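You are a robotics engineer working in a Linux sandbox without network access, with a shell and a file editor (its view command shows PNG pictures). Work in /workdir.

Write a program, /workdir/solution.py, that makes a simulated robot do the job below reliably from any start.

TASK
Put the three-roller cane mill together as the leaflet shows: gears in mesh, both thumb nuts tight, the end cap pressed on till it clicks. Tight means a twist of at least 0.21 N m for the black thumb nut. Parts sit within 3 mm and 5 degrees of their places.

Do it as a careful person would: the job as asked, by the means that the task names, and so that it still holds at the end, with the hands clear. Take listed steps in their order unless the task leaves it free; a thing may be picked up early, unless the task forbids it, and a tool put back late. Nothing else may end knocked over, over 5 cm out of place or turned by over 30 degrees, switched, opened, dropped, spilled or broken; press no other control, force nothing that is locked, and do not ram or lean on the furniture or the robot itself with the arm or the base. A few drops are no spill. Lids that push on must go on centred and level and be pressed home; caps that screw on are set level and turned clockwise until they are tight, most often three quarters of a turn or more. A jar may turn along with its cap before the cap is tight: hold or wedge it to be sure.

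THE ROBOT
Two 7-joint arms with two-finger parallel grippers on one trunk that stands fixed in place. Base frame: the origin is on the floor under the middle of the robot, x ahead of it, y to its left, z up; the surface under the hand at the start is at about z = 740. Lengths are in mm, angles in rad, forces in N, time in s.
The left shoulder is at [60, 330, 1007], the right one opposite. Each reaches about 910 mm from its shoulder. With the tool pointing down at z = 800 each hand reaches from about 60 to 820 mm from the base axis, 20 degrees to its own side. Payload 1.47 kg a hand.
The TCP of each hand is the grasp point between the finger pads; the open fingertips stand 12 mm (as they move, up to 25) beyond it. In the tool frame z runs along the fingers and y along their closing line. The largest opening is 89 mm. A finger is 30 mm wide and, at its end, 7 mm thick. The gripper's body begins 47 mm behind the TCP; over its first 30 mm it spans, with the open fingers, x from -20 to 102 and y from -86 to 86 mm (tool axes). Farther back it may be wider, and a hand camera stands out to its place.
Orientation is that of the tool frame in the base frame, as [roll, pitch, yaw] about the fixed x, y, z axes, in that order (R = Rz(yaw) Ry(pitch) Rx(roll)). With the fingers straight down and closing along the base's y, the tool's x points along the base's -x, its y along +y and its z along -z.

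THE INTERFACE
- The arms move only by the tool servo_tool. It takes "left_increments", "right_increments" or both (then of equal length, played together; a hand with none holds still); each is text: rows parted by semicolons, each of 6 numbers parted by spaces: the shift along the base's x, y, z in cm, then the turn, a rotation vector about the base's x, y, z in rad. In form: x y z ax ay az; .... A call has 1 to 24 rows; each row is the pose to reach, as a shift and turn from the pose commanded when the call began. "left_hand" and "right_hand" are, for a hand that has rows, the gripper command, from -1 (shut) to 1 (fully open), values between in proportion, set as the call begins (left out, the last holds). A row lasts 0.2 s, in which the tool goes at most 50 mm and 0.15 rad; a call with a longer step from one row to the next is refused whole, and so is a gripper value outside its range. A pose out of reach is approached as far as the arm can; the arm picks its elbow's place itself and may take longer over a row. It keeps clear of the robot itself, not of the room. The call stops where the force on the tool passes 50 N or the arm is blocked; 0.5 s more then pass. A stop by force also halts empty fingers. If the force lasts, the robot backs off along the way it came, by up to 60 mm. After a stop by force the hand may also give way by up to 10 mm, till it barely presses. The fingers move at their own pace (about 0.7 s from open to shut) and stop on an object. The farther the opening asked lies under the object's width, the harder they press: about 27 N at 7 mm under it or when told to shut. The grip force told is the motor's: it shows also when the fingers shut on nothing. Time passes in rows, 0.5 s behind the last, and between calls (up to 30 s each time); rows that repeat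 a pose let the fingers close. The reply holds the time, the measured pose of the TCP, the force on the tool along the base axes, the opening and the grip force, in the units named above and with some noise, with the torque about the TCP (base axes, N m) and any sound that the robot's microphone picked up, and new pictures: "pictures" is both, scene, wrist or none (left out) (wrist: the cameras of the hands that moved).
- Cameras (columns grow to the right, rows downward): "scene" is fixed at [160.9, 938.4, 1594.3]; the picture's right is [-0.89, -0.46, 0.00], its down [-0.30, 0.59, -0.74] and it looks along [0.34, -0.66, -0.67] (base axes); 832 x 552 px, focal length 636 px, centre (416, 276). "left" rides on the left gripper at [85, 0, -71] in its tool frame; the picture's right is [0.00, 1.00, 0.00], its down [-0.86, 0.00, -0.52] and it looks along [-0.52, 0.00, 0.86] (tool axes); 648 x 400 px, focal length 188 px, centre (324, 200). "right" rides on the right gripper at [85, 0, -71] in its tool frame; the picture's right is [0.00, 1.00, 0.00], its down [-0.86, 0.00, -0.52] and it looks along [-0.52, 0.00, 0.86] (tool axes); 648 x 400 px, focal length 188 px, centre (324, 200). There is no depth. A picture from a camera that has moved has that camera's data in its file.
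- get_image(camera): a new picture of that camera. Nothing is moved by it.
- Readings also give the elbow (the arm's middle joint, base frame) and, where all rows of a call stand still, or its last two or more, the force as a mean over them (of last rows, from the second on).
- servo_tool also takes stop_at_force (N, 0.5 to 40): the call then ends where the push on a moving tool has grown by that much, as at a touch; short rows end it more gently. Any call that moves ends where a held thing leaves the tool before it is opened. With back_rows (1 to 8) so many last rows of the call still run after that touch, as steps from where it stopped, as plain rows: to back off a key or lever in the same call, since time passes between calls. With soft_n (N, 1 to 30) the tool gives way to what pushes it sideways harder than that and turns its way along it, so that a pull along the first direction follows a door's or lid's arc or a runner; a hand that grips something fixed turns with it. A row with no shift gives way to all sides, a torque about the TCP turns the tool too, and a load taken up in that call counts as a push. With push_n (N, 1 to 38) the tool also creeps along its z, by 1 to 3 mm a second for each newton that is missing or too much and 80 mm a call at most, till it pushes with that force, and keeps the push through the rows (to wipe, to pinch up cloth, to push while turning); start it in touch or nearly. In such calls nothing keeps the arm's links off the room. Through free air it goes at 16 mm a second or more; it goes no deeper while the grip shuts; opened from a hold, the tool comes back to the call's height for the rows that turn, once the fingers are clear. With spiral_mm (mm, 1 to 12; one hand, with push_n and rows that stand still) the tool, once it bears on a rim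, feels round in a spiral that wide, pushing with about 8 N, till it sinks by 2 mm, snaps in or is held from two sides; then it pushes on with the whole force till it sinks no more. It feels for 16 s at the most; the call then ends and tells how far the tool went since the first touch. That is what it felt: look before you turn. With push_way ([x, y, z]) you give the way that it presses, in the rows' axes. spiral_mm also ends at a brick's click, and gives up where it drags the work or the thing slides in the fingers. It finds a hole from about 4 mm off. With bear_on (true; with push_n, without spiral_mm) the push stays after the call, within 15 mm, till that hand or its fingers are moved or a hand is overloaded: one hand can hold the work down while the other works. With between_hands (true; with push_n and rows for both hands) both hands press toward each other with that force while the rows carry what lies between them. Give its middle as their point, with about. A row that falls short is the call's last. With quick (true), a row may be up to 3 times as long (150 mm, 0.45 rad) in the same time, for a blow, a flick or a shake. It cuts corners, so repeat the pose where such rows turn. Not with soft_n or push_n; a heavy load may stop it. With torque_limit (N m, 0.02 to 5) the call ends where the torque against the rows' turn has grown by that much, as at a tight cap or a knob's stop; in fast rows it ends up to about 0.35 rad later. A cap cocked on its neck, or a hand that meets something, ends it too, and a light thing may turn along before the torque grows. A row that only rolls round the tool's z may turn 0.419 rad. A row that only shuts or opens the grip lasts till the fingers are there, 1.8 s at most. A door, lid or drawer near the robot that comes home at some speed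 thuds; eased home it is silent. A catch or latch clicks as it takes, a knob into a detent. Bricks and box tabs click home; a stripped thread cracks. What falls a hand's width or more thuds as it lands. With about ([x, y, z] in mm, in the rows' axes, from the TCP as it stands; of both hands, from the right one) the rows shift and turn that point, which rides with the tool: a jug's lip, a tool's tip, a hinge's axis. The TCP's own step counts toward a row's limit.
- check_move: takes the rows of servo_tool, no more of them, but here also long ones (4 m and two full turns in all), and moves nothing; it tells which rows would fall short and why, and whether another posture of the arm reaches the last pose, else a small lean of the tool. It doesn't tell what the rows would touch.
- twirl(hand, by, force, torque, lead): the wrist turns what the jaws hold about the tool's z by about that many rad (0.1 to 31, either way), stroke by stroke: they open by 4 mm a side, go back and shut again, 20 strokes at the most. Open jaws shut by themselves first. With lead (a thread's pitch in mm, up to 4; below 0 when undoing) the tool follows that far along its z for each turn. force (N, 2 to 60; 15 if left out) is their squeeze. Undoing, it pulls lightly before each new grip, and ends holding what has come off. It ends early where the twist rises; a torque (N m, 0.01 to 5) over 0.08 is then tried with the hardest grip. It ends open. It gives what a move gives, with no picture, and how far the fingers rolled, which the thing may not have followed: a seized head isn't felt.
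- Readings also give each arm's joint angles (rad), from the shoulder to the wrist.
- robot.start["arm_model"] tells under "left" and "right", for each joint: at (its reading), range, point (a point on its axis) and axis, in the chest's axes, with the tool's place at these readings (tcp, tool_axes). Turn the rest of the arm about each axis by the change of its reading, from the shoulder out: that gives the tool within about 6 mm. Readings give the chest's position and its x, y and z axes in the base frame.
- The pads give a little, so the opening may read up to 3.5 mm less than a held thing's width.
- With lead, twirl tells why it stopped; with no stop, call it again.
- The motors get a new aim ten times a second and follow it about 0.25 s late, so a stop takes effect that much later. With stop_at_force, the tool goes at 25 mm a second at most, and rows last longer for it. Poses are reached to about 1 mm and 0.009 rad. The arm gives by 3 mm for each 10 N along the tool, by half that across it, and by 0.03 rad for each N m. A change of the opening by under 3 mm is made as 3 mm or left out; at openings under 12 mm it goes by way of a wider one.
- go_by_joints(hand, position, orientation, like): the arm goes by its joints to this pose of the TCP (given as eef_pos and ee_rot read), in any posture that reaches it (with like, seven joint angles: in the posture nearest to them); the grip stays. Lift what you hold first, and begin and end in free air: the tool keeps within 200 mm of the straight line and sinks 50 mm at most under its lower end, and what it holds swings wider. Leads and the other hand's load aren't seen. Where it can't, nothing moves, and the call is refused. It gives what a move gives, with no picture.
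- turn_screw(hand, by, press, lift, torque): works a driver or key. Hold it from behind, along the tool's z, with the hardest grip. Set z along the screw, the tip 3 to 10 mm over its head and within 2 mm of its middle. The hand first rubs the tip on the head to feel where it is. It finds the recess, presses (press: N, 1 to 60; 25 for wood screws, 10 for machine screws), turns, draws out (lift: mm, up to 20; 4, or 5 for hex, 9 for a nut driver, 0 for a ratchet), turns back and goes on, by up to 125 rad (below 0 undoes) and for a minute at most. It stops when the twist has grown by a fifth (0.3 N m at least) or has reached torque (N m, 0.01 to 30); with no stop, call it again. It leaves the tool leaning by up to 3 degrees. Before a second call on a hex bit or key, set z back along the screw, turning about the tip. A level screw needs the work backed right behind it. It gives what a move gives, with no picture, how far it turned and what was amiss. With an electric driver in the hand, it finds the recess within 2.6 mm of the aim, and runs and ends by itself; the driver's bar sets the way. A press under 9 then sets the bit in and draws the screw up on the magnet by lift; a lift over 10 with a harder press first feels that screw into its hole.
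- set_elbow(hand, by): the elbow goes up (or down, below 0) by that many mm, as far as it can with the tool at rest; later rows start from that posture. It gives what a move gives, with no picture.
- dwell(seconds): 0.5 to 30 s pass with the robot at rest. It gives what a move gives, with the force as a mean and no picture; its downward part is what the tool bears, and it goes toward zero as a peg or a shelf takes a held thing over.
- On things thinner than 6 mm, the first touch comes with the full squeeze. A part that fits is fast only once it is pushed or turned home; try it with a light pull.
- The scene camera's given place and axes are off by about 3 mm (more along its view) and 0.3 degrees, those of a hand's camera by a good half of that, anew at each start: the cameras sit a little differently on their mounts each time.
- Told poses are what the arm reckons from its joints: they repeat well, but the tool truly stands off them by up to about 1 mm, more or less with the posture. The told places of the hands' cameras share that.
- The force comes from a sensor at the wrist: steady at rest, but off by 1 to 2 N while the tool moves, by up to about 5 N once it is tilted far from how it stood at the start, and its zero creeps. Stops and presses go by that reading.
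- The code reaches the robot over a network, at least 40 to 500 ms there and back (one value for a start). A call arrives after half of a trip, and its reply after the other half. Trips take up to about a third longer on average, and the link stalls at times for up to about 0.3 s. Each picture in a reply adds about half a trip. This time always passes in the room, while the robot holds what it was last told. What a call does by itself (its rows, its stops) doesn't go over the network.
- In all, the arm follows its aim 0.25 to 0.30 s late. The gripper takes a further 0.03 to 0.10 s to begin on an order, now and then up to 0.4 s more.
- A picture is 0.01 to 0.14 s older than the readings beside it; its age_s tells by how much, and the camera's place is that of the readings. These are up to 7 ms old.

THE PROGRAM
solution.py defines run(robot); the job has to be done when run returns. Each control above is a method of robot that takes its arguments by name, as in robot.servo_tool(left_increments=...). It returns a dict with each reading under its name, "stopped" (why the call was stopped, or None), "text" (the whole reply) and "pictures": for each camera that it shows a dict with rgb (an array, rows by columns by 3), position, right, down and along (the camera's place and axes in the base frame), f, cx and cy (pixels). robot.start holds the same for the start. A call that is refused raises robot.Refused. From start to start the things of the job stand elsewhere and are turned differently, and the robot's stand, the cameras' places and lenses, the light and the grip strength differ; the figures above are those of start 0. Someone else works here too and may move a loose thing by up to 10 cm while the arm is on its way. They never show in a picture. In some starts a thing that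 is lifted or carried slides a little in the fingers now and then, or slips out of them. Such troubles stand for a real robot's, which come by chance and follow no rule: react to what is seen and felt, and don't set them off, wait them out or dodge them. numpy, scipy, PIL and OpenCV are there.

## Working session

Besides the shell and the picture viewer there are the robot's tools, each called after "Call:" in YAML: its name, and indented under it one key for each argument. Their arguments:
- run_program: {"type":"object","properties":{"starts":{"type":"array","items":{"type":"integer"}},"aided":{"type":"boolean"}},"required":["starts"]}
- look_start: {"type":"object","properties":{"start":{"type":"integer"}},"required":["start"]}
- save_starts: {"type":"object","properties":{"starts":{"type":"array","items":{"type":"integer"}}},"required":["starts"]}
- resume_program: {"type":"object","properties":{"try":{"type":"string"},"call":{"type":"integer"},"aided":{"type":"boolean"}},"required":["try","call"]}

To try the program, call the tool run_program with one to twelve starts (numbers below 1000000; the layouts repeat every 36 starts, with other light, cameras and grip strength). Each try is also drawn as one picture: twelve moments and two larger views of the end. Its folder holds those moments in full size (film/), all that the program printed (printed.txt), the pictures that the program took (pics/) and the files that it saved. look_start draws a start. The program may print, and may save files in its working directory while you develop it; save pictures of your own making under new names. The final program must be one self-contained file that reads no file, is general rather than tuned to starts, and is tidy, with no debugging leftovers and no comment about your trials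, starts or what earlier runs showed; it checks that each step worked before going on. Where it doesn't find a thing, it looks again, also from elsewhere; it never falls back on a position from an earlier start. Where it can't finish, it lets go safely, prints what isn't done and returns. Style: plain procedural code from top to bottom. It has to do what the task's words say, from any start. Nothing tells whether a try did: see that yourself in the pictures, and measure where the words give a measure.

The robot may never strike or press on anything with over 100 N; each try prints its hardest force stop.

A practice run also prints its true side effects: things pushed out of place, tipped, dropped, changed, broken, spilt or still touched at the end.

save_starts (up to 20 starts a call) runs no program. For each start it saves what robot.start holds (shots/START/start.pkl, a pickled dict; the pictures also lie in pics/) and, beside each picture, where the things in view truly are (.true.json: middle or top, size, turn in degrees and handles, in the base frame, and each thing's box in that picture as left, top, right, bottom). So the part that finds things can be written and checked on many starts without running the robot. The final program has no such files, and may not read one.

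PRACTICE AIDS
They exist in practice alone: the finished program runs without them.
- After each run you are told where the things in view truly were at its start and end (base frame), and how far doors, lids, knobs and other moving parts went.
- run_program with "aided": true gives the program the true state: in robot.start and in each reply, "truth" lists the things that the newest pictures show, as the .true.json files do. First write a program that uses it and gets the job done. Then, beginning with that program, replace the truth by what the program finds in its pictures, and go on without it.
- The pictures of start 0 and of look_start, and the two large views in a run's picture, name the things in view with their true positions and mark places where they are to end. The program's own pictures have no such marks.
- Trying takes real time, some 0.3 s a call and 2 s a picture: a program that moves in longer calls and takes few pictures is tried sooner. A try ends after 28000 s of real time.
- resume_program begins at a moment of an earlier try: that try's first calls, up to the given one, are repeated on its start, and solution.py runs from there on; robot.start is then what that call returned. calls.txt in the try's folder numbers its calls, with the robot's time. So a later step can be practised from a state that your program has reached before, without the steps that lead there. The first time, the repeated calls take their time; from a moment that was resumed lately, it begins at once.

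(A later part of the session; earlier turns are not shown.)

```bash
cd /workdir && ./lg 011_start3 '.' 260 | awk '/STEP nut/{f=1} f' | head -150
```

```text
 351.2 #181 STEP nut -118 cost 0.03 left 0.00 <326.8 106.5 740.0|-0.0 -0.0 0.0>
 355.5 #182 L 13 <347.7 188.5 823.4|179.7 -0.2 -105.0> err [-0.11,-0.12,-0.26] F [0.0,-0.2,-0.3] op 45.50 0.00  
 355.5 #183 view 1 nut <325.6 107.7 739.4|-0.0 -0.0 0.0> [-1.2,1.27,-0.56] like 0.73 0.83
 357.9 #184 L 6 <325.2 106.8 791.0|-179.8 0.0 -120.1> err [-0.42,-0.92,0.35] F [0.2,0.1,0.3] op 45.50 0.10  
 357.9 #185 view 2 nut <325.7 107.9 739.7|0.0 0.0 -120.0> [0.03,0.14,0.29] like 0.75 0.94
 360.3 #186 L 7 <326.0 108.7 767.5|179.8 0.3 -120.1> err [0.35,0.84,0.12] F [0.1,0.3,-0.4] op 45.50 0.10  
 361.3 #187 L 2 <326.2 107.9 767.6|-179.7 0.0 -120.2> err [0.55,0.04,0.22] F [-0.2,0.1,-0.1] op 32.00 22.30  
 362.5 #188 L 3 <325.5 107.6 778.7|-179.7 0.1 -120.2> err [-0.7,-0.3,-0.9] F [0.1,0.1,-0.2] op 32.00 22.10  
 366.5 #189 L 15 <526.7 303.7 885.4|179.9 -0.2 -88.7> err [0.31,0.14,0.41] F [0.0,0.6,-0.2] op 32.00 22.60  
 366.5 #190 mill <531.3 100.6 740.5|-0.0 0.0 -88.8> moved [0.44,-0.18,0.19] share 0.79 edges 0.61
 366.5 #190 held nut change [-1.95,-0.04,0.03] [0.02,0.06,0.0] share 0.52 edges [0.53]
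 368.7 #191 L 6 <529.0 216.8 899.5|-179.7 0.0 -89.0> err [0.36,-0.12,0.27] F [0.0,0.1,-0.5] op 32.00 23.00  
 368.7 #192 mill <530.7 100.8 740.2|-0.0 0.0 -89.1> moved [-0.52,0.2,-0.25] share 0.70 edges 0.66
 368.7 #192 held nut change [-0.08,-0.13,0.07] [0.06,0.18,0.0] share 0.53 edges [0.5]
 370.7 #193 L 3 <527.9 217.4 887.8|-179.3 0.2 -89.5> err [-0.62,0.43,-0.5] F [-0.2,0.1,-0.2] op 32.00 22.70  
 373.2 #194 L 12 <529.1 216.7 883.5|-179.8 0.0 -89.5> err [0.58,-0.27,7.26] F [-0.3,0.2,0.2] op 32.00 22.10 TOUCH9
 373.2 #194 NUT touch 7.25 [0.57,-0.39]
 381.4 #195 L 4 <529.2 218.6 881.3|-179.4 -0.1 -92.5> err [0.1,1.9,-2.2] F [0.0,0.0,0.0] op 31.10 20.20 stopped in row 4 (left hand): it sank and bears again,or is held from two sides; the commanded pose is now the measured one the left tool went since the fir
 381.4 #195 NUT spiral [0.95,1.43,5.05]
 385.7 #196 L 18 <527.9 220.9 880.8|-179.5 -0.1 164.4> err [-0.37,-0.24,-0.5] F [-3.7,0.4,5.2] op 31.10 20.00  
 385.7 #196 NUT turned [0.6,1.24,4.55] [0.01,0.07,0.04]
 387.9 #197 L 7 <527.9 221.0 880.9|-179.4 -0.1 164.4> err [0.0,0.1,-5.9] F [-2.6,-0.8,-2.2] op 31.10 20.60 TOUCH7
 387.9 #197 NUT pull 0.10
 389.0 #198 L 8 <527.9 221.0 880.9|-179.5 -0.1 164.5> err [0.0,0.0,7.0] F [-2.5,-0.8,-2.7] op 31.10 20.20 TOUCH3
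 451.1 #199 TWIRL <529.8 220.4 878.5|-179.5 -0.2 -175.7> [2.64,1.29,2.25] 46.80 None fingers rolled: 15.359 | strokes: 6
 512.3 #200 TWIRL <529.0 220.4 875.2|-179.9 -0.5 -176.4> [1.69,1.43,-1.06] 46.80 None fingers rolled: 15.708 | strokes: 6
 547.3 #201 TWIRL <529.7 220.1 874.2|-180.0 0.3 -37.4> [-0.45,2.57,-2.04] 46.10 the twist at the wrist rose to the torque asked for fingers rolled: 4.503 | strokes: 4
 559.2 #202 TWIRL again <529.7 220.1 874.1|179.9 0.4 -38.3> the twist at the wrist rose to the torque asked for fingers rolled: 0.017 | strokes: 2 ['stopped','text','clock','chest position','chest axes','fingers rolled','strokes','truth','pictures']
 560.3 #203 L 2 <529.7 220.1 874.1|179.9 0.4 -38.3> err [0.0,0.0,0.0] F [0.2,0.1,-0.3] op 46.10 0.10  
 561.5 #204 L 3 <529.9 220.4 924.5|179.9 0.3 -38.3> err [0.2,0.3,0.4] F [-0.4,0.4,-0.4] op 46.10 0.00  
 561.5 #205 SEATED nut [-0.03,0.12,-0.45] -0.00 share 0.60 edges [0.59] colour 0.86
 561.5 #205 truth [{'name': 'black thumb nut','centre': [529.0,221.0,855.0],'size': [32.0,32.0,15.0],'yaw': -142.0,'tilt': 0,'foot_top_z': [848.0,863.0]},{'name': 'black thumb nut','centre': [537.0,-192.0,747.0],'size': [32.0,32.0,15.0],'yaw': 49.0,'tilt': 0,'
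 561.5 #205 STEP nut 118 cost 0.45 left 0.00 <537.7 -193.4 740.6|0.0 0.0 0.0>
 566.1 #206 L 16 <514.3 -111.6 823.9|179.8 0.1 -74.7> err [-0.46,0.12,-0.35] F [0.1,0.1,0.0] op 46.10 0.00  
 566.1 #207 view 1 nut <535.6 -193.8 739.8|0.0 0.0 0.0> [-2.04,-0.42,-0.76] like 0.77 0.89
 568.6 #208 L 6 <536.0 -194.4 791.1|-179.8 -0.2 -75.2> err [0.38,-0.6,-0.14] F [0.2,0.6,-0.2] op 46.10 0.10  
 568.6 #209 view 2 nut <535.6 -193.7 739.8|0.0 0.0 -75.0> [-0.03,0.11,-0.0] like 0.72 0.84
 571.0 #210 L 7 <535.2 -193.0 767.3|-179.9 0.3 -74.7> err [-0.39,0.69,-0.19] F [0.1,0.4,-0.2] op 46.10 0.00  
 572.0 #211 L 2 <536.2 -193.7 768.2|179.8 -0.4 -75.2> err [0.61,-0.01,0.71] F [0.3,0.0,0.4] op 32.00 22.70  
 573.2 #212 L 3 <535.4 -193.8 779.6|179.7 -0.3 -75.2> err [-0.8,-0.1,-0.6] F [-0.2,0.7,-0.9] op 32.00 22.20  
 576.8 #213 L 13 <488.5 55.4 914.3|179.8 -0.2 -59.3> err [-0.06,0.72,-0.05] F [0.3,0.3,-0.9] op 32.00 22.30  
 576.8 #214 mill <530.7 100.2 740.8|-0.0 0.0 -88.7> moved [-0.0,-0.6,0.53] share 0.69 edges 0.58
 576.8 #214 held nut change [-2.3,-0.11,0.02] [-0.01,0.05,-0.0] share 0.53 edges [0.54]
 579.0 #215 L 6 <534.9 -20.7 899.9|-179.9 -0.5 -58.8> err [0.24,-0.81,0.22] F [0.3,0.2,-0.2] op 32.00 22.90  
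 579.0 #216 mill <530.7 100.3 740.7|-0.0 0.0 -88.7> moved [-0.01,0.04,-0.1] share 0.65 edges 0.58
 579.0 #216 held nut change [0.08,-0.06,0.1] [0.03,0.25,0.0] share 0.53 edges [0.5]
 581.0 #217 L 3 <535.0 -19.7 889.1|179.6 0.1 -58.8> err [0.35,0.2,0.33] F [-0.5,0.4,-0.2] op 32.00 23.00  
 583.2 #218 L 12 <535.1 -20.3 884.0|179.7 0.0 -58.8> err [0.45,-0.4,6.8] F [0.5,0.5,0.1] op 32.00 23.00 TOUCH8
 583.2 #218 NUT touch 6.80 [0.38,-0.38]
 587.5 #219 L 18 <531.7 -19.4 884.1|-179.9 -0.1 -162.4> err [0.39,-0.52,0.1] F [-0.6,0.0,4.3] op 32.00 21.90  
 587.5 #219 NUT turned [0.79,-1.14,6.9] [-0.11,0.07,0.03]
 589.5 #220 L 7 <531.1 -18.3 886.7|180.0 -0.2 -162.4> err [-0.6,1.1,-3.4] F [0.2,0.4,-0.5] op 32.00 22.30  
 589.5 #220 NUT pull 2.60
 591.5 #221 L 8 <531.3 -18.7 884.0|180.0 -0.2 -162.4> err [0.2,-0.4,4.3] F [0.0,0.2,0.2] op 32.00 22.90 TOUCH7
 610.2 #222 TWIRL <530.5 -21.1 888.4|-180.0 0.5 -42.2> [-4.87,-1.35,11.23] 0.00 the grip shut on nothing fingers rolled: 1.047 | strokes: 1
 612.3 #223 TWIRL again <530.6 -21.1 888.4|-180.0 0.5 -42.2> the jaws are shut,and hold nothing fingers rolled: 0.0 | strokes: 0 ['stopped','text','clock','chest position','chest axes','fingers rolled','strokes','truth','pictures']
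 614.0 #224 L 2 <530.5 -21.1 888.4|-180.0 0.5 -42.2> err [-0.1,0.0,0.0] F [0.0,0.2,-0.1] op 46.10 0.10  
 615.2 #225 L 3 <530.5 -20.6 938.2|-180.0 0.5 -42.2> err [0.0,0.5,-0.2] F [0.5,0.0,-0.6] op 46.10 0.10  
 615.2 #226 SEATED nut [0.03,0.23,0.28] -0.00 share 0.59 edges [0.55] colour 0.83
 615.2 #226 truth [{'name': 'black thumb nut','centre': [529.0,221.0,855.0],'size': [32.0,32.0,15.0],'yaw': -142.0,'tilt': 0,'foot_top_z': [848.0,863.0]},{'name': 'black thumb nut','centre': [534.0,-15.0,855.0],'size': [32.0,32.0,15.0],'yaw': -90.0,'tilt': 0,'
 617.8 #227 L 7 <449.8 177.4 917.3|-180.0 -0.1 -21.0> err [-0.42,-0.55,-0.07] F [0.1,0.8,-0.3] op 46.10 0.10  
 617.8 #228 mill <531.6 99.9 740.1|-0.0 0.0 -88.8> moved [0.9,-0.32,-0.62] share 0.62 edges 0.61
 617.8 #228 square pale roller -48.00 -16.51 [-0.39,0.29,-0.02] 0.61 [0.41]
 617.8 #228 STEP gear -48 cost 0.32 left 0.00 <555.7 -116.2 740.6|0.0 -0.0 40.8>
 622.4 #229 L 11 <499.7 -52.3 896.3|-179.9 0.2 -49.3> err [0.19,0.38,-0.02] F [-0.1,0.4,-0.2] op 69.10 0.00  
 622.4 #230 view 1 gear <554.0 -117.3 740.5|0.0 -0.0 40.7> [-1.69,-1.06,-0.08] like 0.72 0.91
 622.4 #230 review crank 0.23 <478.9 -79.3 745.5|0.0 6.3 175.5>
 625.5 #231 L 9 <554.4 -117.3 785.7|179.9 -0.3 -49.2> err [0.4,-0.02,0.12] F [0.3,0.4,-0.3] op 69.10 0.10  
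 625.5 #232 view 2 gear <553.9 -117.1 740.9|0.0 -0.0 -49.4> [-0.11,0.19,0.34] like 0.70 0.98
 627.9 #233 L 7 <553.1 -117.5 763.1|-180.0 0.3 -49.7> err [-0.79,-0.41,-0.24] F [0.6,0.6,-0.1] op 69.10 0.10  
 628.9 #234 L 2 <554.5 -116.9 763.9|180.0 -0.3 -49.2> err [0.61,0.19,0.56] F [1.0,0.2,0.1] op 54.70 23.50  
 630.1 #235 L 3 <554.4 -116.3 775.2|179.9 -0.2 -49.2> err [-0.1,0.6,-0.7] F [0.3,0.3,-1.6] op 54.70 23.10  
 634.5 #236 L 17 <552.9 228.2 903.1|179.8 -0.2 -106.1> err [-0.45,-0.99,-0.14] F [0.1,0.3,-1.3] op 54.70 23.70  
 634.5 #237 mill <530.7 100.9 740.1|-0.0 0.0 -89.0> moved [-0.91,0.92,0.04] share 0.65 edges 0.62
 634.5 #237 held gear change [-0.51,0.01,0.07] [0.06,0.31,0.06] share 0.67 edges [0.43]
 634.5 #237 square pale roller -48.00 -17.40 [0.81,-0.08,-0.02] 0.42 [0.37]
 636.9 #238 L 6 <530.0 147.8 913.9|180.0 0.0 -107.3> err [0.33,-0.2,0.77] F [0.4,0.4,-1.3] op 54.70 23.10  
 636.9 #239 mill <530.9 101.0 740.3|-0.0 0.0 -88.9> moved [0.13,0.1,0.2] share 0.59 edges 0.57
 636.9 #239 held gear change [-0.04,-0.03,0.1] [0.01,0.32,0.0] share 0.70 edges [0.45]
 636.9 #239 square pale roller -48.00 -18.95 [0.48,-0.34,0.06] 0.46 [0.4]
 638.8 #240 L 3 <529.5 148.7 901.6|-179.9 0.3 -108.8> err [-0.1,0.75,-0.62] F [0.1,0.1,-1.3] op 54.70 22.80  
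 641.1 #241 L 8 <529.7 148.0 887.2|-179.9 0.3 -108.8> err [0.1,0.05,-0.27] F [0.7,1.2,-1.2] op 54.70 23.30  
 641.1 #241 PUSH gear left -2.27 side [0.17,0.02]
 641.9 #242 L 1 <530.0 148.0 889.9|179.3 0.3 -108.3> err [0.4,0.05,0.43] F [0.2,1.0,-1.2] op 54.70 23.40  
 643.5 #243 L 5 <530.4 147.9 890.0|-180.0 0.3 -73.8> err [0.16,-0.05,0.53] F [0.5,1.5,-0.9] op 54.70 23.00  
 645.4 #244 L 6 <530.0 148.2 881.0|-179.9 0.3 -74.0> err [-0.24,0.25,1.53] F [0.2,0.6,1.9] op 54.70 23.10  
 645.4 #244 PUSH gear left -0.47 side [-0.16,0.27]
 646.6 #245 L 2 <530.0 148.3 879.0|-179.9 0.3 -74.0> err [0.0,0.1,-2.0] F [0.2,0.3,-0.4] op 68.40 0.10  
 647.8 #246 L 3 <529.1 147.5 928.8|-179.9 0.3 -74.0> err [-0.9,-0.8,-0.2] F [0.1,0.4,-0.8] op 68.40 0.10  
 647.8 #247 SEATED gear [-0.59,-0.08,-1.66] 0.23 share 0.55 edges [0.43] colour 1.00
 647.8 #247 truth 
 650.5 #248 L 8 <458.6 94.9 917.3|-180.0 -0.1 -30.2> err [0.43,-0.18,0.3] F [0.1,0.8,-0.3] op 68.40 0.10  
 650.5 #249 mill <531.1 100.0 740.1|-0.0 0.0 -88.8> moved [0.3,-1.0,-0.25] share 0.58 edges 0.53
 650.5 #249 square pale roller 48.00 34.32 [0.44,0.07,-0.01] 0.49 [0.31]
 650.5 #249 STEP gear 48 cost 0.27 left 0.00 <663.0 67.2 741.0|-0.0 -0.0 35.0>
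 655.1 #250 L 9 <613.9 136.9 911.9|179.7 0.2 -55.0> err [0.37,0.84,0.2] F [0.1,0.3,-0.2] op 68.40 0.10  
 655.1 #251 view 1 gear <661.8 66.8 740.9|-0.0 -0.0 35.7> [-1.26,-0.45,-0.14] like 0.71 0.92
 658.1 #252 L 9 <661.4 65.9 785.4|-179.7 -0.1 -54.5> err [-0.38,-0.85,-0.56] F [0.3,0.1,-0.1] op 68.40 0.00  
 658.1 #253 view 2 gear <661.9 67.0 740.6|0.0 -0.0 -54.2> [0.15,0.23,-0.25] like 0.72 0.98
 660.5 #254 L 7 <662.2 67.9 763.3|179.9 -0.1 -54.0> err [0.28,0.92,0.23] F [-0.2,0.5,-0.1] op 68.40 0.00  
 661.5 #255 L 2 <662.0 66.8 763.7|179.9 -0.1 -54.0> err [0.08,-0.18,0.63] F [0.0,1.5,0.1] op 54.70 25.10  
 662.8 #256 L 3 <661.3 66.8 775.2|179.8 -0.1 -54.0> err [-0.7,0.0,-0.5] F [0.3,0.3,-1.8] op 54.70 25.40  
 666.7 #257 L 14 <483.5 121.2 918.7|-179.8 0.0 -55.9> err [0.27,0.14,0.12] F [0.1,0.5,-1.4] op 54.70 24.40  
 666.7 #258 mill <530.7 100.1 740.2|-0.0 0.0 -88.8> moved [-0.4,0.16,0.1] share 0.60 edges 0.51
 666.7 #258 held gear change [-0.65,-0.01,0.06] [0.02,0.32,0.13] share 0.75 edges [0.48]
 666.7 #258 square pale roller 48.00 27.48 [0.01,-0.17,0.01] 0.45 [0.32]
 669.4 #259 L 7 <532.1 50.7 913.2|179.7 0.3 -62.0> err [-0.16,-0.6,0.01] F [0.0,0.6,-1.9] op 54.70 25.50  
 669.4 #260 mill <530.8 100.2 740.0|-0.0 0.0 -88.8> moved [0.04,0.1,-0.2] share 0.62 edges 0.51
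 669.4 #260 held gear change [-0.03,-0.0,0.08] [0.07,0.28,0.04] share 0.75 edges [0.48]
 669.4 #260 square pale roller 48.00 21.29 [0.37,0.4,-0.01] 0.51 [0.34]
 671.4 #261 L 3 <533.0 51.7 902.0|179.7 0.3 -68.2> err [0.7,0.48,-0.26] F [0.6,0.3,-1.6] op 54.70 25.30  
 673.4 #262 L 8 <533.3 51.5 895.8|179.7 0.3 -68.2> err [1.0,0.28,8.63] F [0.2,1.0,-0.2] op 54.70 25.20 TOUCH7
 673.4 #262 PUSH gear left 6.62 side [1.0,0.19]
 677.8 #263 L 4 <533.0 52.1 880.5|-179.9 0.5 -68.2> err [-0.3,0.6,-15.3] F [0.2,0.9,0.5] op 54.70 25.30 stopped in row 4 (left hand): it sank and bears again,or is held from two sides; the commanded pose is now the measured one the left tool went since the fir
 677.8 #263 SPIRAL left -8.67 side [0.8,0.93]
 678.8 #264 L 2 <533.1 52.1 888.9|-179.9 0.5 -68.2> err [0.0,-0.05,-0.27] F [0.3,1.1,-1.9] op 54.70 25.00  
 679.8 #265 L 1 <533.0 52.2 889.8|179.8 0.4 -73.5> err [-0.01,0.08,0.63] F [0.8,1.4,-0.4] op 54.70 25.30  
 681.6 #266 L 6 <533.6 52.3 880.6|179.8 0.4 -73.6> err [0.59,0.18,1.43] F [-0.4,1.0,1.7] op 54.70 25.10  
 681.6 #266 PUSH gear left -0.57 side [0.6,0.15]
 682.8 #267 L 2 <533.0 52.1 879.1|179.8 0.4 -73.1> err [-0.6,-0.2,-1.5] F [0.3,0.7,0.0] op 68.40 0.10  
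 684.0 #268 L 3 <532.8 51.8 928.9|179.8 0.4 -73.1> err [-0.2,-0.3,-0.2] F [0.4,0.6,-0.6] op 68.40 0.00  
 684.0 #269 SEATED gear [0.14,0.08,-0.7] 0.28 share 0.70 edges [0.46] colour 1.00
 684.0 #269 truth 
 687.6 #270 L 12 <454.3 136.4 916.5|-180.0 0.1 -26.4> err [0.14,-0.14,-0.16] F [0.0,0.7,0.0] op 68.40 0.10  
 687.6 #271 mill <531.4 99.9 740.0|-0.0 0.0 -88.9> moved [0.62,-0.3,0.02] share 0.54 edges 0.51
 687.6 #271 square dark roller -0.00 -25.01 [-0.13,-0.1,-0.01] 0.30 [0.35]
 687.6 #271 STEP gear 0 cost 1.30 right 0.00 <686.6 -334.2 739.9|0.0 -0.0 -20.9>
 692.2 #272 L 13 <349.9 530.3 1067.2|179.9 -0.2 34.9> err [-0.2,0.2,0.2] F [0.5,0.2,-0.1] op 68.40 0.20  
 695.6 #273 R 13 <608.0 -304.5 820.9|-179.9 0.1 -21.2> err [-0.17,-0.38,-0.63] F [0.3,0.1,0.2] op 68.80 0.10  
 695.6 #274 view 1 gear <686.3 -333.7 739.6|0.0 0.0 -19.7> [-0.31,0.46,-0.38] like 0.73 0.92
 698.4 #275 R 6 <686.2 -333.3 785.2|179.9 0.1 -19.6> err [-0.11,0.39,0.31] F [0.0,0.0,0.4] op 68.80 0.00  
 698.4 #276 view 2 gear <686.2 -333.8 740.3|-0.0 -0.0 -19.7> [-0.09,-0.12,0.71] like 0.69 0.89
 700.7 #277 R 7 <686.6 -333.5 762.7|179.9 0.1 -19.6> err [0.38,0.31,-0.02] F [0.4,0.1,0.2] op 68.80 0.00  
 702.2 #278 R 2 <685.9 -334.1 763.6|-179.6 -0.2 -19.6> err [-0.32,-0.29,0.88] F [-0.2,0.3,0.4] op 54.70 24.00  
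 703.5 #279 R 3 <686.1 -334.4 775.2|-179.7 -0.2 -19.6> err [0.2,-0.3,-0.4] F [0.1,0.0,-1.5] op 54.70 24.00  
 707.9 #280 R 17 <495.4 24.5 924.7|-179.8 -0.2 64.9> err [-0.35,0.32,-0.54] F [0.1,-0.2,-1.4] op 54.70 23.50  
 707.9 #281 mill <532.5 102.7 739.6|-0.0 0.0 -88.7> moved [1.08,2.77,-0.35] share 0.55 edges 0.49
 707.9 #281 held gear change [-1.91,-0.07,0.0] [-0.01,0.18,0.05] share 0.81 edges [0.52]
 707.9 #281 square dark roller -0.00 -17.59 [-0.35,1.23,0.0] 0.38 [0.35]
 710.2 #282 R 6 <533.4 104.1 934.2|-179.6 -0.0 72.5> err [0.15,-0.22,-0.12] F [0.0,-0.1,-1.2] op 54.70 23.80  
 710.2 #283 mill <532.4 102.8 739.4|-0.0 0.0 -88.7> moved [-0.1,0.09,-0.19] share 0.51 edges 0.47
 710.2 #283 held gear change [0.04,0.01,-0.0] [-0.04,0.17,-0.08] share 0.80 edges [0.53]
 710.2 #283 square dark roller -0.00 -16.53 [-0.38,1.19,0.01] 0.37 [0.33]
 712.3 #284 R 3 <533.2 104.9 922.9|-179.7 -0.0 73.7> err [0.07,0.45,-0.41] F [0.2,0.2,-1.2] op 54.70 23.40  
 715.5 #285 R 13 <533.2 104.8 907.6|-179.6 -0.1 73.6> err [0.07,0.35,8.83] F [-0.2,-0.4,0.3] op 54.70 23.60 TOUCH13
 715.5 #285 PUSH gear left 6.82 side [0.12,0.44]
 723.6 #286 R 4 <532.3 104.7 879.0|179.8 -0.2 71.7> err [-0.9,-0.1,-28.6] F [0.5,-0.3,1.0] op 54.70 23.60 stopped in row 4 (right hand): it sank and bears again,or is held from two sides; the commanded pose is now the measured one the right tool went since the
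 723.6 #286 SPIRAL left -21.78 side [-0.6,0.33]
 725.3 #287 R 5 <532.9 104.7 900.7|-179.8 0.1 73.5> err [0.36,-0.08,-0.07] F [-0.1,-0.2,-1.3] op 54.70 23.60  
 726.5 #288 R 3 <531.6 105.2 901.3|-179.4 0.1 91.6> err [-0.39,0.27,0.53] F [0.4,-0.4,-0.7] op 54.70 23.80  
```

View /workdir/runs/011_start3/film.png

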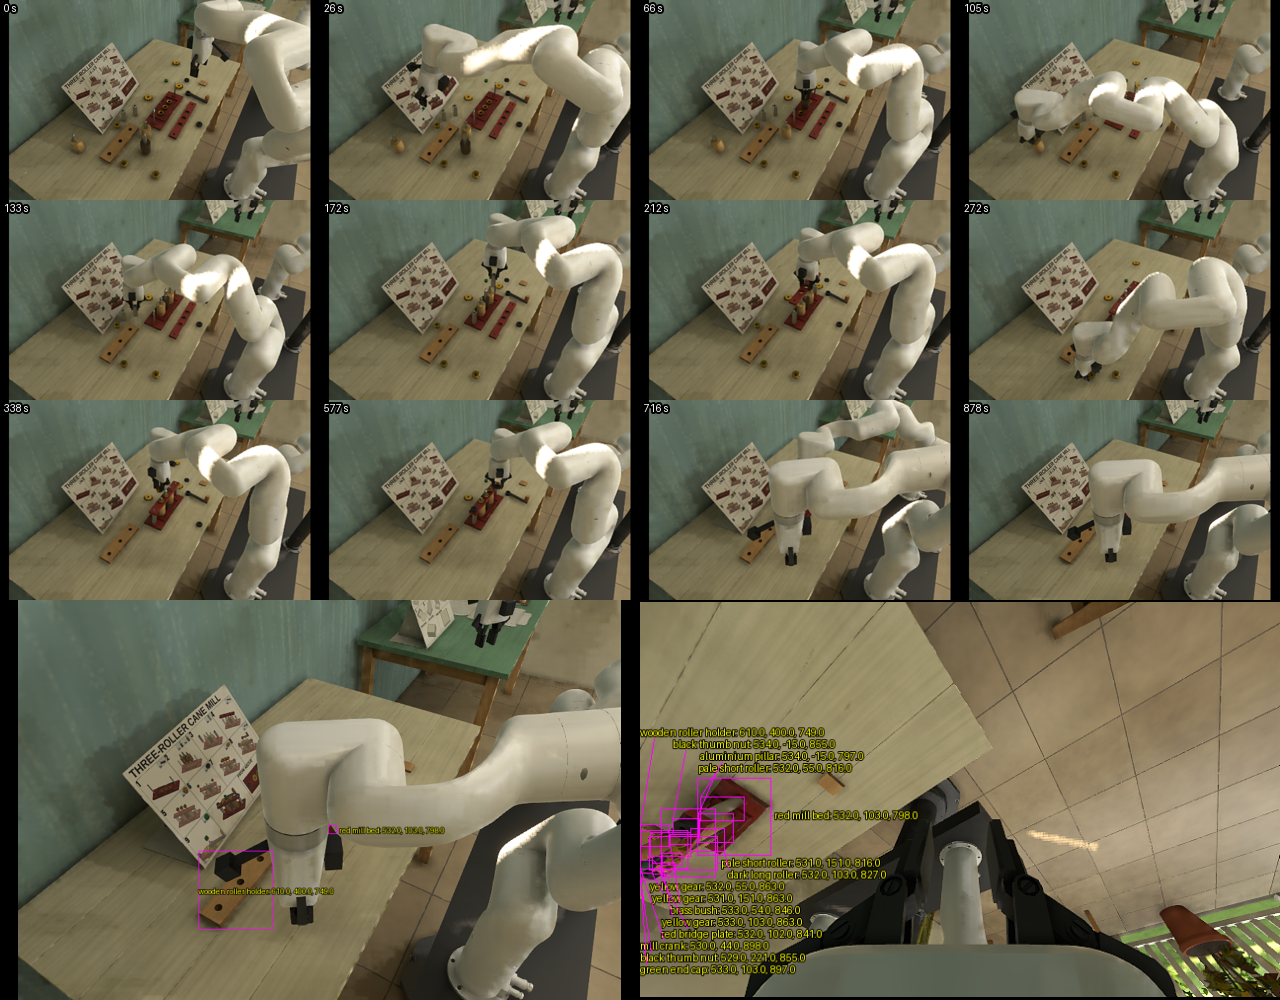

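```bash
cd /workdir && ./lg 011_start3 '.' 230 | awk '/#288/{f=1} f' | head -80; for s in 0 5 7; do echo == $s; ./lg 011_start$s 'NUT|TWIRL|truth .' 200; done
```

```text
 726.5 #288 R 3 <531.6 105.2 901.3|-179.4 0.1 91.6> err [-0.39,0.27,0.53] F [0.4,-0.4,-0.7] op 54.70 23.80  
 729.5 #289 R 12 <531.7 104.9 879.2|-179.4 0.1 91.6> err [-0.29,-0.03,0.43] F [-0.5,0.6,0.2] op 54.70 23.70  
 729.5 #289 PUSH gear left -1.57 side [-0.35,-0.03]
 730.8 #290 R 2 <531.8 104.8 878.3|-179.4 0.1 91.6> err [0.1,-0.1,-0.9] F [0.1,0.0,0.2] op 68.40 0.00  
 732.0 #291 R 3 <531.8 104.7 929.0|-179.4 0.0 91.6> err [0.0,-0.1,0.7] F [0.2,0.0,0.2] op 68.40 0.10  
 732.0 #292 SEATED gear [-0.13,0.13,-1.79] -0.36 share 0.72 edges [0.49] colour 1.00
 732.0 #292 truth 
 732.0 #292 STEP crank 0 cost 3.67 left 0.00 <478.9 -79.3 745.5|0.0 6.3 175.5>
 738.9 #293 R 23 <350.4 -529.2 1065.9|179.9 0.0 -34.8> err [0.3,0.7,-1.1] F [0.6,0.0,0.1] op 68.40 0.10  
 743.7 #294 L 20 <341.2 -70.4 855.1|-179.8 -6.4 -4.3> err [-0.66,-0.84,-0.0] F [0.4,0.6,-0.1] op 44.50 0.10  
 743.7 #295 view 1 crank <478.2 -80.4 742.9|0.0 6.3 175.4> [-0.66,-1.17,-2.64] like 0.70 0.75
 747.2 #296 L 8 <475.7 -79.3 819.5|179.9 -6.4 -4.6> err [0.44,0.91,-0.04] F [0.5,0.5,-0.3] op 44.50 0.10  
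 747.2 #297 view 2 crank <477.8 -80.5 744.4|0.0 7.1 175.3> [-0.35,-0.04,1.49] like 0.47 0.34
 751.0 #298 L 14 <474.8 -80.4 771.2|179.9 -6.8 -4.8> err [0.25,-0.18,0.2] F [0.2,0.4,-0.2] op 44.50 0.10  
 752.6 #299 L 2 <474.4 -80.3 770.9|-179.9 -7.1 -4.9> err [-0.15,-0.08,-0.1] F [-0.4,0.3,0.0] op 30.10 27.70  
 753.8 #300 L 3 <474.8 -79.3 782.9|179.8 -6.9 -4.8> err [0.4,1.0,0.0] F [0.1,0.7,-1.6] op 30.10 27.90  
 758.8 #301 L 20 <534.5 14.2 926.5|-179.8 0.6 90.8> err [-0.41,-3.87,2.43] F [-0.4,-2.9,-0.1] op 29.50 28.10  
 758.8 #302 mill <532.5 101.5 739.7|-0.0 0.0 -88.7> moved [0.06,-1.26,0.24] share 0.64 edges 0.51
 758.8 #302 held crank change [2.71,0.12,1.83] [-0.0,-1.81,0.13] share 0.10 edges [0.13]
 758.8 #302 square dark roller -0.00 0.41 [0.07,-1.1,-0.0] 0.51 [0.36]
 761.1 #303 L 6 <533.1 100.5 936.8|-179.8 -2.8 90.7> err [0.72,2.76,-2.1] F [0.0,0.9,-1.2] op 29.50 28.00  
 761.1 #304 mill <532.4 101.7 739.5|-0.0 0.0 -88.8> moved [-0.03,0.16,-0.22] share 0.63 edges 0.50
 761.1 #304 held crank change [0.97,-0.01,1.04] [-0.04,-1.06,-0.43] share 0.12 edges [0.12]
 761.1 #304 square dark roller -0.00 0.05 [0.86,-1.21,0.01] 0.49 [0.39]
 762.9 #305 L 2 <531.3 95.9 929.0|-179.7 -2.5 89.4> err [-1.03,-0.47,0.19] F [-0.5,0.2,-0.7] op 29.50 27.70  
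 764.9 #306 L 13 <531.9 97.0 923.1|179.8 -2.7 89.3> err [-0.43,0.63,18.27] F [-0.2,0.3,-1.7] op 29.50 27.60 TOUCH7
 764.9 #306 PUSH crank left 16.25 side [-0.25,0.52]
 768.5 #307 L 4 <530.6 98.1 915.7|179.9 -2.4 88.5> err [-1.3,1.1,-7.4] F [-0.1,0.6,-1.4] op 29.50 27.40 stopped in row 4 (left hand): it sank and bears again,or is held from two sides; the commanded pose is now the measured one th
 768.5 #307 SPIRAL left 8.83 side [-1.54,1.47]
 769.5 #308 L 2 <531.9 98.1 918.1|-179.8 -2.8 96.2> err [0.47,0.24,0.45] F [0.0,0.9,-1.0] op 29.50 27.40  
 771.2 #309 L 7 <531.7 98.6 913.4|-179.7 -2.7 96.7> err [0.27,0.74,8.57] F [-0.3,2.2,-1.8] op 29.50 27.90 TOUCH6
 771.2 #309 PUSH crank left 6.55 side [0.18,0.61]
 788.4 #310 L 4 <532.8 101.9 907.8|179.9 -2.4 99.3> err [1.1,3.3,-5.6] F [-1.0,-0.1,6.8] op 29.50 27.50  the left tool went since the first touch: [0.1,3.4,-5.6]
 788.4 #310 SPIRAL left 0.93 side [1.25,3.76]
 789.3 #311 L 1 <532.6 101.9 907.5|180.0 -3.0 96.6> err [-0.08,0.27,0.67] F [-1.0,-0.1,6.8] op 29.50 27.80  
 790.1 #312 L 1 <532.7 101.4 907.2|-179.7 -3.1 91.0> err [0.55,-0.2,0.37] F [-1.5,0.1,8.6] op 29.50 27.30  
 791.7 #313 L 6 <531.9 101.5 905.9|180.0 -3.0 90.6> err [-0.25,-0.1,9.07] F [-0.4,0.1,-1.4] op 29.50 27.50 TOUCH5
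 791.7 #313 PUSH crank left 7.08 side [-0.17,-0.06]
 808.9 #314 L 4 <530.5 102.1 901.7|179.7 -2.8 93.0> err [-1.4,0.6,-4.2] F [1.9,-1.0,5.5] op 29.50 27.60  the left tool went since the first touch: [-1.6,0.6,-4.0]
 808.9 #314 SPIRAL left 2.86 side [-1.64,0.45]
 809.7 #315 L 1 <530.6 102.2 901.7|-179.8 -3.0 96.2> err [-0.45,0.12,-1.99] F [2.0,-1.5,1.8] op 29.50 27.70  
 811.2 #316 L 3 <530.5 102.2 901.5|-179.8 -2.9 96.1> err [-0.55,0.12,4.67] F [1.7,-1.9,-2.7] op 29.50 27.60 TOUCH3
 811.2 #316 PUSH crank left 2.67 side [-0.56,0.09]
 825.1 #317 L 4 <530.4 103.0 898.4|-179.3 -2.3 96.3> err [-0.1,0.8,-3.1] F [1.0,-1.0,-1.4] op 29.50 27.80 stopped in row 4 (left hand): it sank and bears again,or is held from two sides; the commanded pose is now the measured one 
 825.1 #317 SPIRAL left -0.48 side [-0.91,0.57]
 826.3 #318 L 2 <530.4 102.9 898.4|-179.4 -2.3 96.3> err [0.0,-0.1,0.0] F [0.1,0.6,0.1] op 43.90 0.00  
 827.6 #319 L 3 <530.5 103.8 948.2|-179.4 -2.3 96.2> err [0.1,0.9,-0.2] F [-0.1,0.5,-0.4] op 44.50 0.10  
 827.6 #320 SEATED crank [-0.92,-0.07,2.74] 0.79 share 0.26 edges [0.27] colour 0.38
 827.6 #320 truth 
 827.6 #320 STEP cap 0 cost 1.02 right 0.00 <649.8 -123.9 740.5|0.0 -0.0 -0.0>
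 831.7 #321 L 15 <350.0 529.4 1066.6|179.9 0.0 34.8> err [-0.1,-0.7,-0.4] F [0.3,0.5,-0.3] op 44.50 0.10  
 836.7 #322 R 16 <565.8 -124.9 870.8|180.0 -0.1 -0.1> err [0.01,-1.04,0.73] F [0.0,0.0,0.3] op 36.40 0.20  
 836.7 #323 view 1 cap <650.6 -122.7 740.4|0.0 -0.0 0.0> [0.82,1.16,-0.11] like 0.86 1.00
 840.5 #324 R 8 <650.3 -122.4 791.1|180.0 -0.1 -0.1> err [-0.3,0.32,-0.48] F [0.0,0.1,0.3] op 36.40 0.00  
 840.5 #325 view 2 cap <650.6 -122.6 739.4|0.0 0.0 -0.0> [-0.0,0.1,-1.01] like 0.84 1.00
 843.2 #326 R 8 <650.0 -121.9 766.3|180.0 -0.1 0.4> err [-0.6,0.72,-0.17] F [-0.1,0.0,0.4] op 36.40 0.10  
 844.2 #327 R 2 <651.0 -122.7 767.0|-179.8 0.6 -0.1> err [0.4,-0.08,0.53] F [0.0,0.1,0.9] op 21.60 22.20  
 845.5 #328 R 3 <651.4 -123.0 778.6|-179.8 0.6 -0.1> err [0.4,-0.3,-0.4] F [-0.2,0.3,0.2] op 21.60 22.40  
 850.5 #329 R 17 <460.1 58.2 926.1|-179.8 0.3 31.0> err [0.41,0.06,0.12] F [-0.2,-0.2,0.2] op 21.60 22.30  
 850.5 #330 mill <533.0 103.1 738.5|-0.0 0.0 -88.6> moved [0.54,1.44,-0.93] share 0.45 edges 0.38
 850.5 #330 held cap change [-1.92,0.02,0.0] [-0.01,0.04,0.0] share 0.39 edges [0.37]
 853.0 #331 R 6 <534.4 104.5 937.9|-179.9 0.5 31.5> err [-0.6,0.23,-0.18] F [0.0,-0.1,0.4] op 21.60 22.10  
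 853.0 #332 mill <532.9 103.0 739.1|-0.0 -0.0 -88.7> moved [-0.05,-0.11,0.55] share 0.47 edges 0.40
 853.0 #332 held cap change [-0.04,-0.04,0.01] [-0.02,0.05,0.0] share 0.45 edges [0.35]
 856.4 #333 R 3 <535.0 103.8 926.0|-179.9 0.6 31.0> err [-0.03,-0.35,-1.08] F [0.0,0.0,-0.3] op 21.60 22.40  
 859.1 #334 R 9 <535.0 104.5 915.7|-179.9 1.1 31.0> err [-0.03,0.35,3.0] F [-0.7,-0.2,0.9] op 21.60 22.60 TOUCH9
 859.1 #334 CAP touch 3.01
 861.7 #335 R 10 <535.9 104.6 914.3|-179.8 0.6 31.1> err [0.9,0.1,-1.4] F [-4.5,-3.8,14.8] op 21.60 22.10  heard: snap
 861.7 #335 CAP 15 [0.94,0.48,1.59] ['stopped','text','clock','chest position','chest axes','heard','truth','pictures']
 864.4 #336 R 10 <536.9 105.2 912.1|-179.6 0.2 31.1> err [1.0,0.6,-2.2] F [-6.5,-5.7,24.5] op 21.60 22.40  
 864.4 #336 CAP 25 [2.06,1.25,-0.63] ['stopped','text','clock','chest position','chest axes','truth','pictures']
 867.0 #337 R 10 <537.2 105.4 912.0|-179.7 0.1 31.1> err [0.3,0.2,-0.1] F [-11.1,-9.7,36.9] op 21.60 21.90  
 867.0 #337 CAP 36 [2.4,1.44,-0.73] ['stopped','text','clock','chest position','chest axes','truth','pictures']
 868.7 #338 R 7 <537.2 105.3 912.1|-179.7 0.3 31.2> err [2.17,1.15,-5.6] F [-2.7,-2.0,1.8] op 21.60 22.20 TOUCH6
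 868.7 #338 CAP pull -5.62
 871.1 #339 R 2 <536.9 105.2 913.2|-179.6 0.1 31.2> err [-0.3,-0.1,1.1] F [-0.2,0.1,0.2] op 36.40 0.20  
 872.4 #340 R 3 <537.5 105.8 963.2|-179.6 0.1 31.2> err [0.6,0.6,0.0] F [-0.2,0.0,0.1] op 36.40 0.10  
 872.4 #341 SEATED cap [0.19,-0.3,-0.57] -0.00 share 0.61 edges [0.54] colour 1.00
 872.4 #341 truth []
 878.1 #342 R 23 <349.6 -529.9 1065.8|180.0 -0.2 -34.7> err [-0.5,0.0,-1.2] F [0.0,-0.2,-0.2] op 36.40 0.00  
== 0
 435.6 #182 NUT touch 7.75 [0.2,0.34]
 453.1 #183 NUT spiral [-2.69,0.0,6.03]
 457.9 #184 NUT turned [-0.83,-0.47,5.46] [-0.16,-0.07,-0.03]
 460.2 #185 NUT pull 0.00
 524.4 #187 TWIRL <601.1 293.4 877.6|-179.8 0.1 -166.8> [-0.55,-0.76,1.93] 46.60 None fingers rolled: 16.057 | strokes: 6
 587.4 #188 TWIRL <602.6 294.0 875.0|-179.9 0.3 -166.9> [1.02,-0.09,-0.66] 45.90 None fingers rolled: 15.708 | strokes: 6
 622.6 #189 TWIRL <601.6 293.6 874.3|179.8 -0.5 14.1> [-3.34,-1.23,-1.38] 45.90 the twist at the wrist rose to the torque asked for fingers rolled: 4.032 | strokes: 4
 634.6 #190 TWIRL again <601.9 293.6 874.3|179.9 -0.5 12.8> the twist at the wrist rose to the torque asked for fingers rolled: 0.0 | strokes: 2 ['stopped','text','clock','chest position','chest axes'
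 637.5 #193 truth [{'name': 'black thumb nut','centre': [484.0,140.0,747.0],'size': [32.0,32.0,15.0],'yaw': -32.0,'tilt': 0,'foot_top_z': [740.0,755.0]},{'name': 'black thumb nut','centre': [601.0,294
 663.0 #206 NUT touch 6.89 [-0.33,-0.22]
 667.5 #207 NUT turned [-0.55,-0.41,6.1] [-0.01,0.03,0.02]
 669.8 #208 NUT pull 0.00
 734.9 #210 TWIRL <612.7 57.5 879.1|179.5 0.1 154.5> [0.26,-2.23,2.57] 47.40 None fingers rolled: 16.755 | strokes: 6
 797.7 #211 TWIRL <612.0 58.0 875.8|179.8 0.4 153.9> [-0.38,-1.95,-0.71] 47.40 None fingers rolled: 15.708 | strokes: 6
 833.6 #212 TWIRL <612.4 57.5 874.0|-179.2 0.4 -74.6> [-2.87,1.08,-2.51] 46.60 the twist at the wrist rose to the torque asked for fingers rolled: 4.939 | strokes: 4
 845.9 #213 TWIRL again <612.5 57.5 873.9|-179.6 0.4 -75.2> the twist at the wrist rose to the torque asked for fingers rolled: 0.0 | strokes: 2 ['stopped','text','clock','chest position','chest axes'
 848.8 #216 truth [{'name': 'black thumb nut','centre': [613.0,58.0,855.0],'size': [32.0,32.0,15.0],'yaw': -120.0,'tilt': 0,'foot_top_z': [848.0,863.0]},{'name': 'black thumb nut','centre': [601.0,294
1197.0 #354 truth []
== 5
 393.1 #195 NUT touch 6.98 [0.21,0.1]
 404.9 #196 NUT spiral [-2.37,1.33,4.99]
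 409.2 #197 NUT turned [-0.18,-0.58,4.61] [-0.02,-0.08,0.03]
 411.6 #198 NUT pull 0.00
 474.0 #200 TWIRL <557.5 240.2 876.5|-180.0 -0.1 -164.3> [0.98,0.19,1.37] 47.60 None fingers rolled: 15.359 | strokes: 6
 536.4 #201 TWIRL <557.0 240.0 873.4|179.3 -0.6 -174.8> [0.27,-0.05,-1.74] 47.60 None fingers rolled: 15.882 | strokes: 6
 571.8 #202 TWIRL <556.6 240.0 873.2|-179.9 0.9 -33.9> [-4.16,0.85,-1.88] 48.00 the twist at the wrist rose to the torque asked for fingers rolled: 4.468 | strokes: 4
 583.9 #203 TWIRL again <556.4 240.2 873.3|-179.9 0.9 -34.4> the twist at the wrist rose to the torque asked for fingers rolled: 0.0 | strokes: 2 ['stopped','text','clock','chest position','chest axes
 586.2 #206 truth [{'name': 'black thumb nut','centre': [605.0,-124.0,747.0],'size': [32.0,32.0,15.0],'yaw': -43.0,'tilt': 0,'foot_top_z': [740.0,755.0]},{'name': 'black thumb nut','centre': [556.0,24
 609.3 #219 NUT touch 7.59 [-0.02,0.29]
 613.6 #220 NUT turned [-0.45,-0.36,6.28] [0.16,0.1,0.03]
 615.7 #221 NUT pull 0.00
 679.5 #223 TWIRL <597.1 8.0 879.1|-179.6 0.0 157.5> [-0.41,-1.95,3.18] 47.20 None fingers rolled: 16.581 | strokes: 6
 741.6 #224 TWIRL <597.2 7.4 877.1|179.4 0.2 157.3> [-0.02,-2.15,1.19] 47.20 None fingers rolled: 15.708 | strokes: 6
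 777.1 #225 TWIRL <597.3 7.4 875.9|-179.9 0.2 -81.2> [-2.51,0.46,-0.01] 47.20 the twist at the wrist rose to the torque asked for fingers rolled: 4.922 | strokes: 4
 789.3 #226 TWIRL again <597.3 7.4 875.8|-180.0 0.2 -82.5> the twist at the wrist rose to the torque asked for fingers rolled: 0.017 | strokes: 2 ['stopped','text','clock','chest position','chest axes
 791.6 #229 truth [{'name': 'black thumb nut','centre': [597.0,8.0,855.0],'size': [32.0,32.0,15.0],'yaw': -126.0,'tilt': 0,'foot_top_z': [848.0,863.0]},{'name': 'black thumb nut','centre': [556.0,240.
== 7
 555.3 #234 NUT touch 6.78 [-0.03,0.2]
 572.6 #235 NUT spiral [-4.01,0.34,4.77]
 577.0 #236 NUT turned [-1.46,-0.27,4.48] [-0.01,0.21,0.03]
 579.6 #237 NUT pull 0.00
 642.4 #239 TWIRL <540.7 414.7 877.5|179.1 0.1 -144.9> [-1.9,0.31,1.69] 47.60 None fingers rolled: 15.533 | strokes: 6
 703.9 #240 TWIRL <541.2 415.4 875.1|-179.7 0.4 -145.3> [-0.91,0.6,-0.7] 46.80 None fingers rolled: 15.708 | strokes: 6
 738.6 #241 TWIRL <540.7 414.9 873.9|-179.9 -0.6 -3.7> [-4.44,-0.78,-1.93] 46.80 the twist at the wrist rose to the torque asked for fingers rolled: 4.52 | strokes: 4
 750.4 #242 TWIRL again <541.0 414.9 873.9|-180.0 -0.7 -7.8> the twist at the wrist rose to the torque asked for fingers rolled: 0.017 | strokes: 2 ['stopped','text','clock','chest position','chest ax
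 753.1 #245 truth [{'name': 'black thumb nut','centre': [649.0,419.0,747.0],'size': [32.0,32.0,15.0],'yaw': -157.0,'tilt': 0,'foot_top_z': [740.0,755.0]},{'name': 'black thumb nut','centre': [541.0,41
 777.3 #258 NUT touch 6.83 [0.49,0.29]
 781.6 #259 NUT turned [-1.12,-0.45,5.73] [-0.05,0.08,0.03]
 783.8 #260 NUT pull 0.00
 846.8 #262 TWIRL <519.6 179.6 878.1|179.5 -0.0 -177.5> [0.45,-1.58,2.34] 46.80 None fingers rolled: 16.406 | strokes: 6
 909.5 #263 TWIRL <519.2 179.9 875.0|179.9 -0.1 -177.7> [0.0,-1.48,-0.77] 46.80 None fingers rolled: 15.708 | strokes: 6
 944.6 #264 TWIRL <519.2 179.9 873.6|180.0 -0.1 -49.3> [-3.92,0.57,-2.17] 46.10 the twist at the wrist rose to the torque asked for fingers rolled: 4.974 | strokes: 4
 956.6 #265 TWIRL again <519.5 179.6 873.7|179.9 -0.2 -51.8> the twist at the wrist rose to the torque asked for fingers rolled: 0.017 | strokes: 2 ['stopped','text','clock','chest position','chest ax
 959.1 #268 truth [{'name': 'black thumb nut','centre': [519.0,180.0,855.0],'size': [32.0,32.0,15.0],'yaw': 112.0,'tilt': 0,'foot_top_z': [848.0,863.0]},{'name': 'black thumb nut','centre': [541.0,415
```

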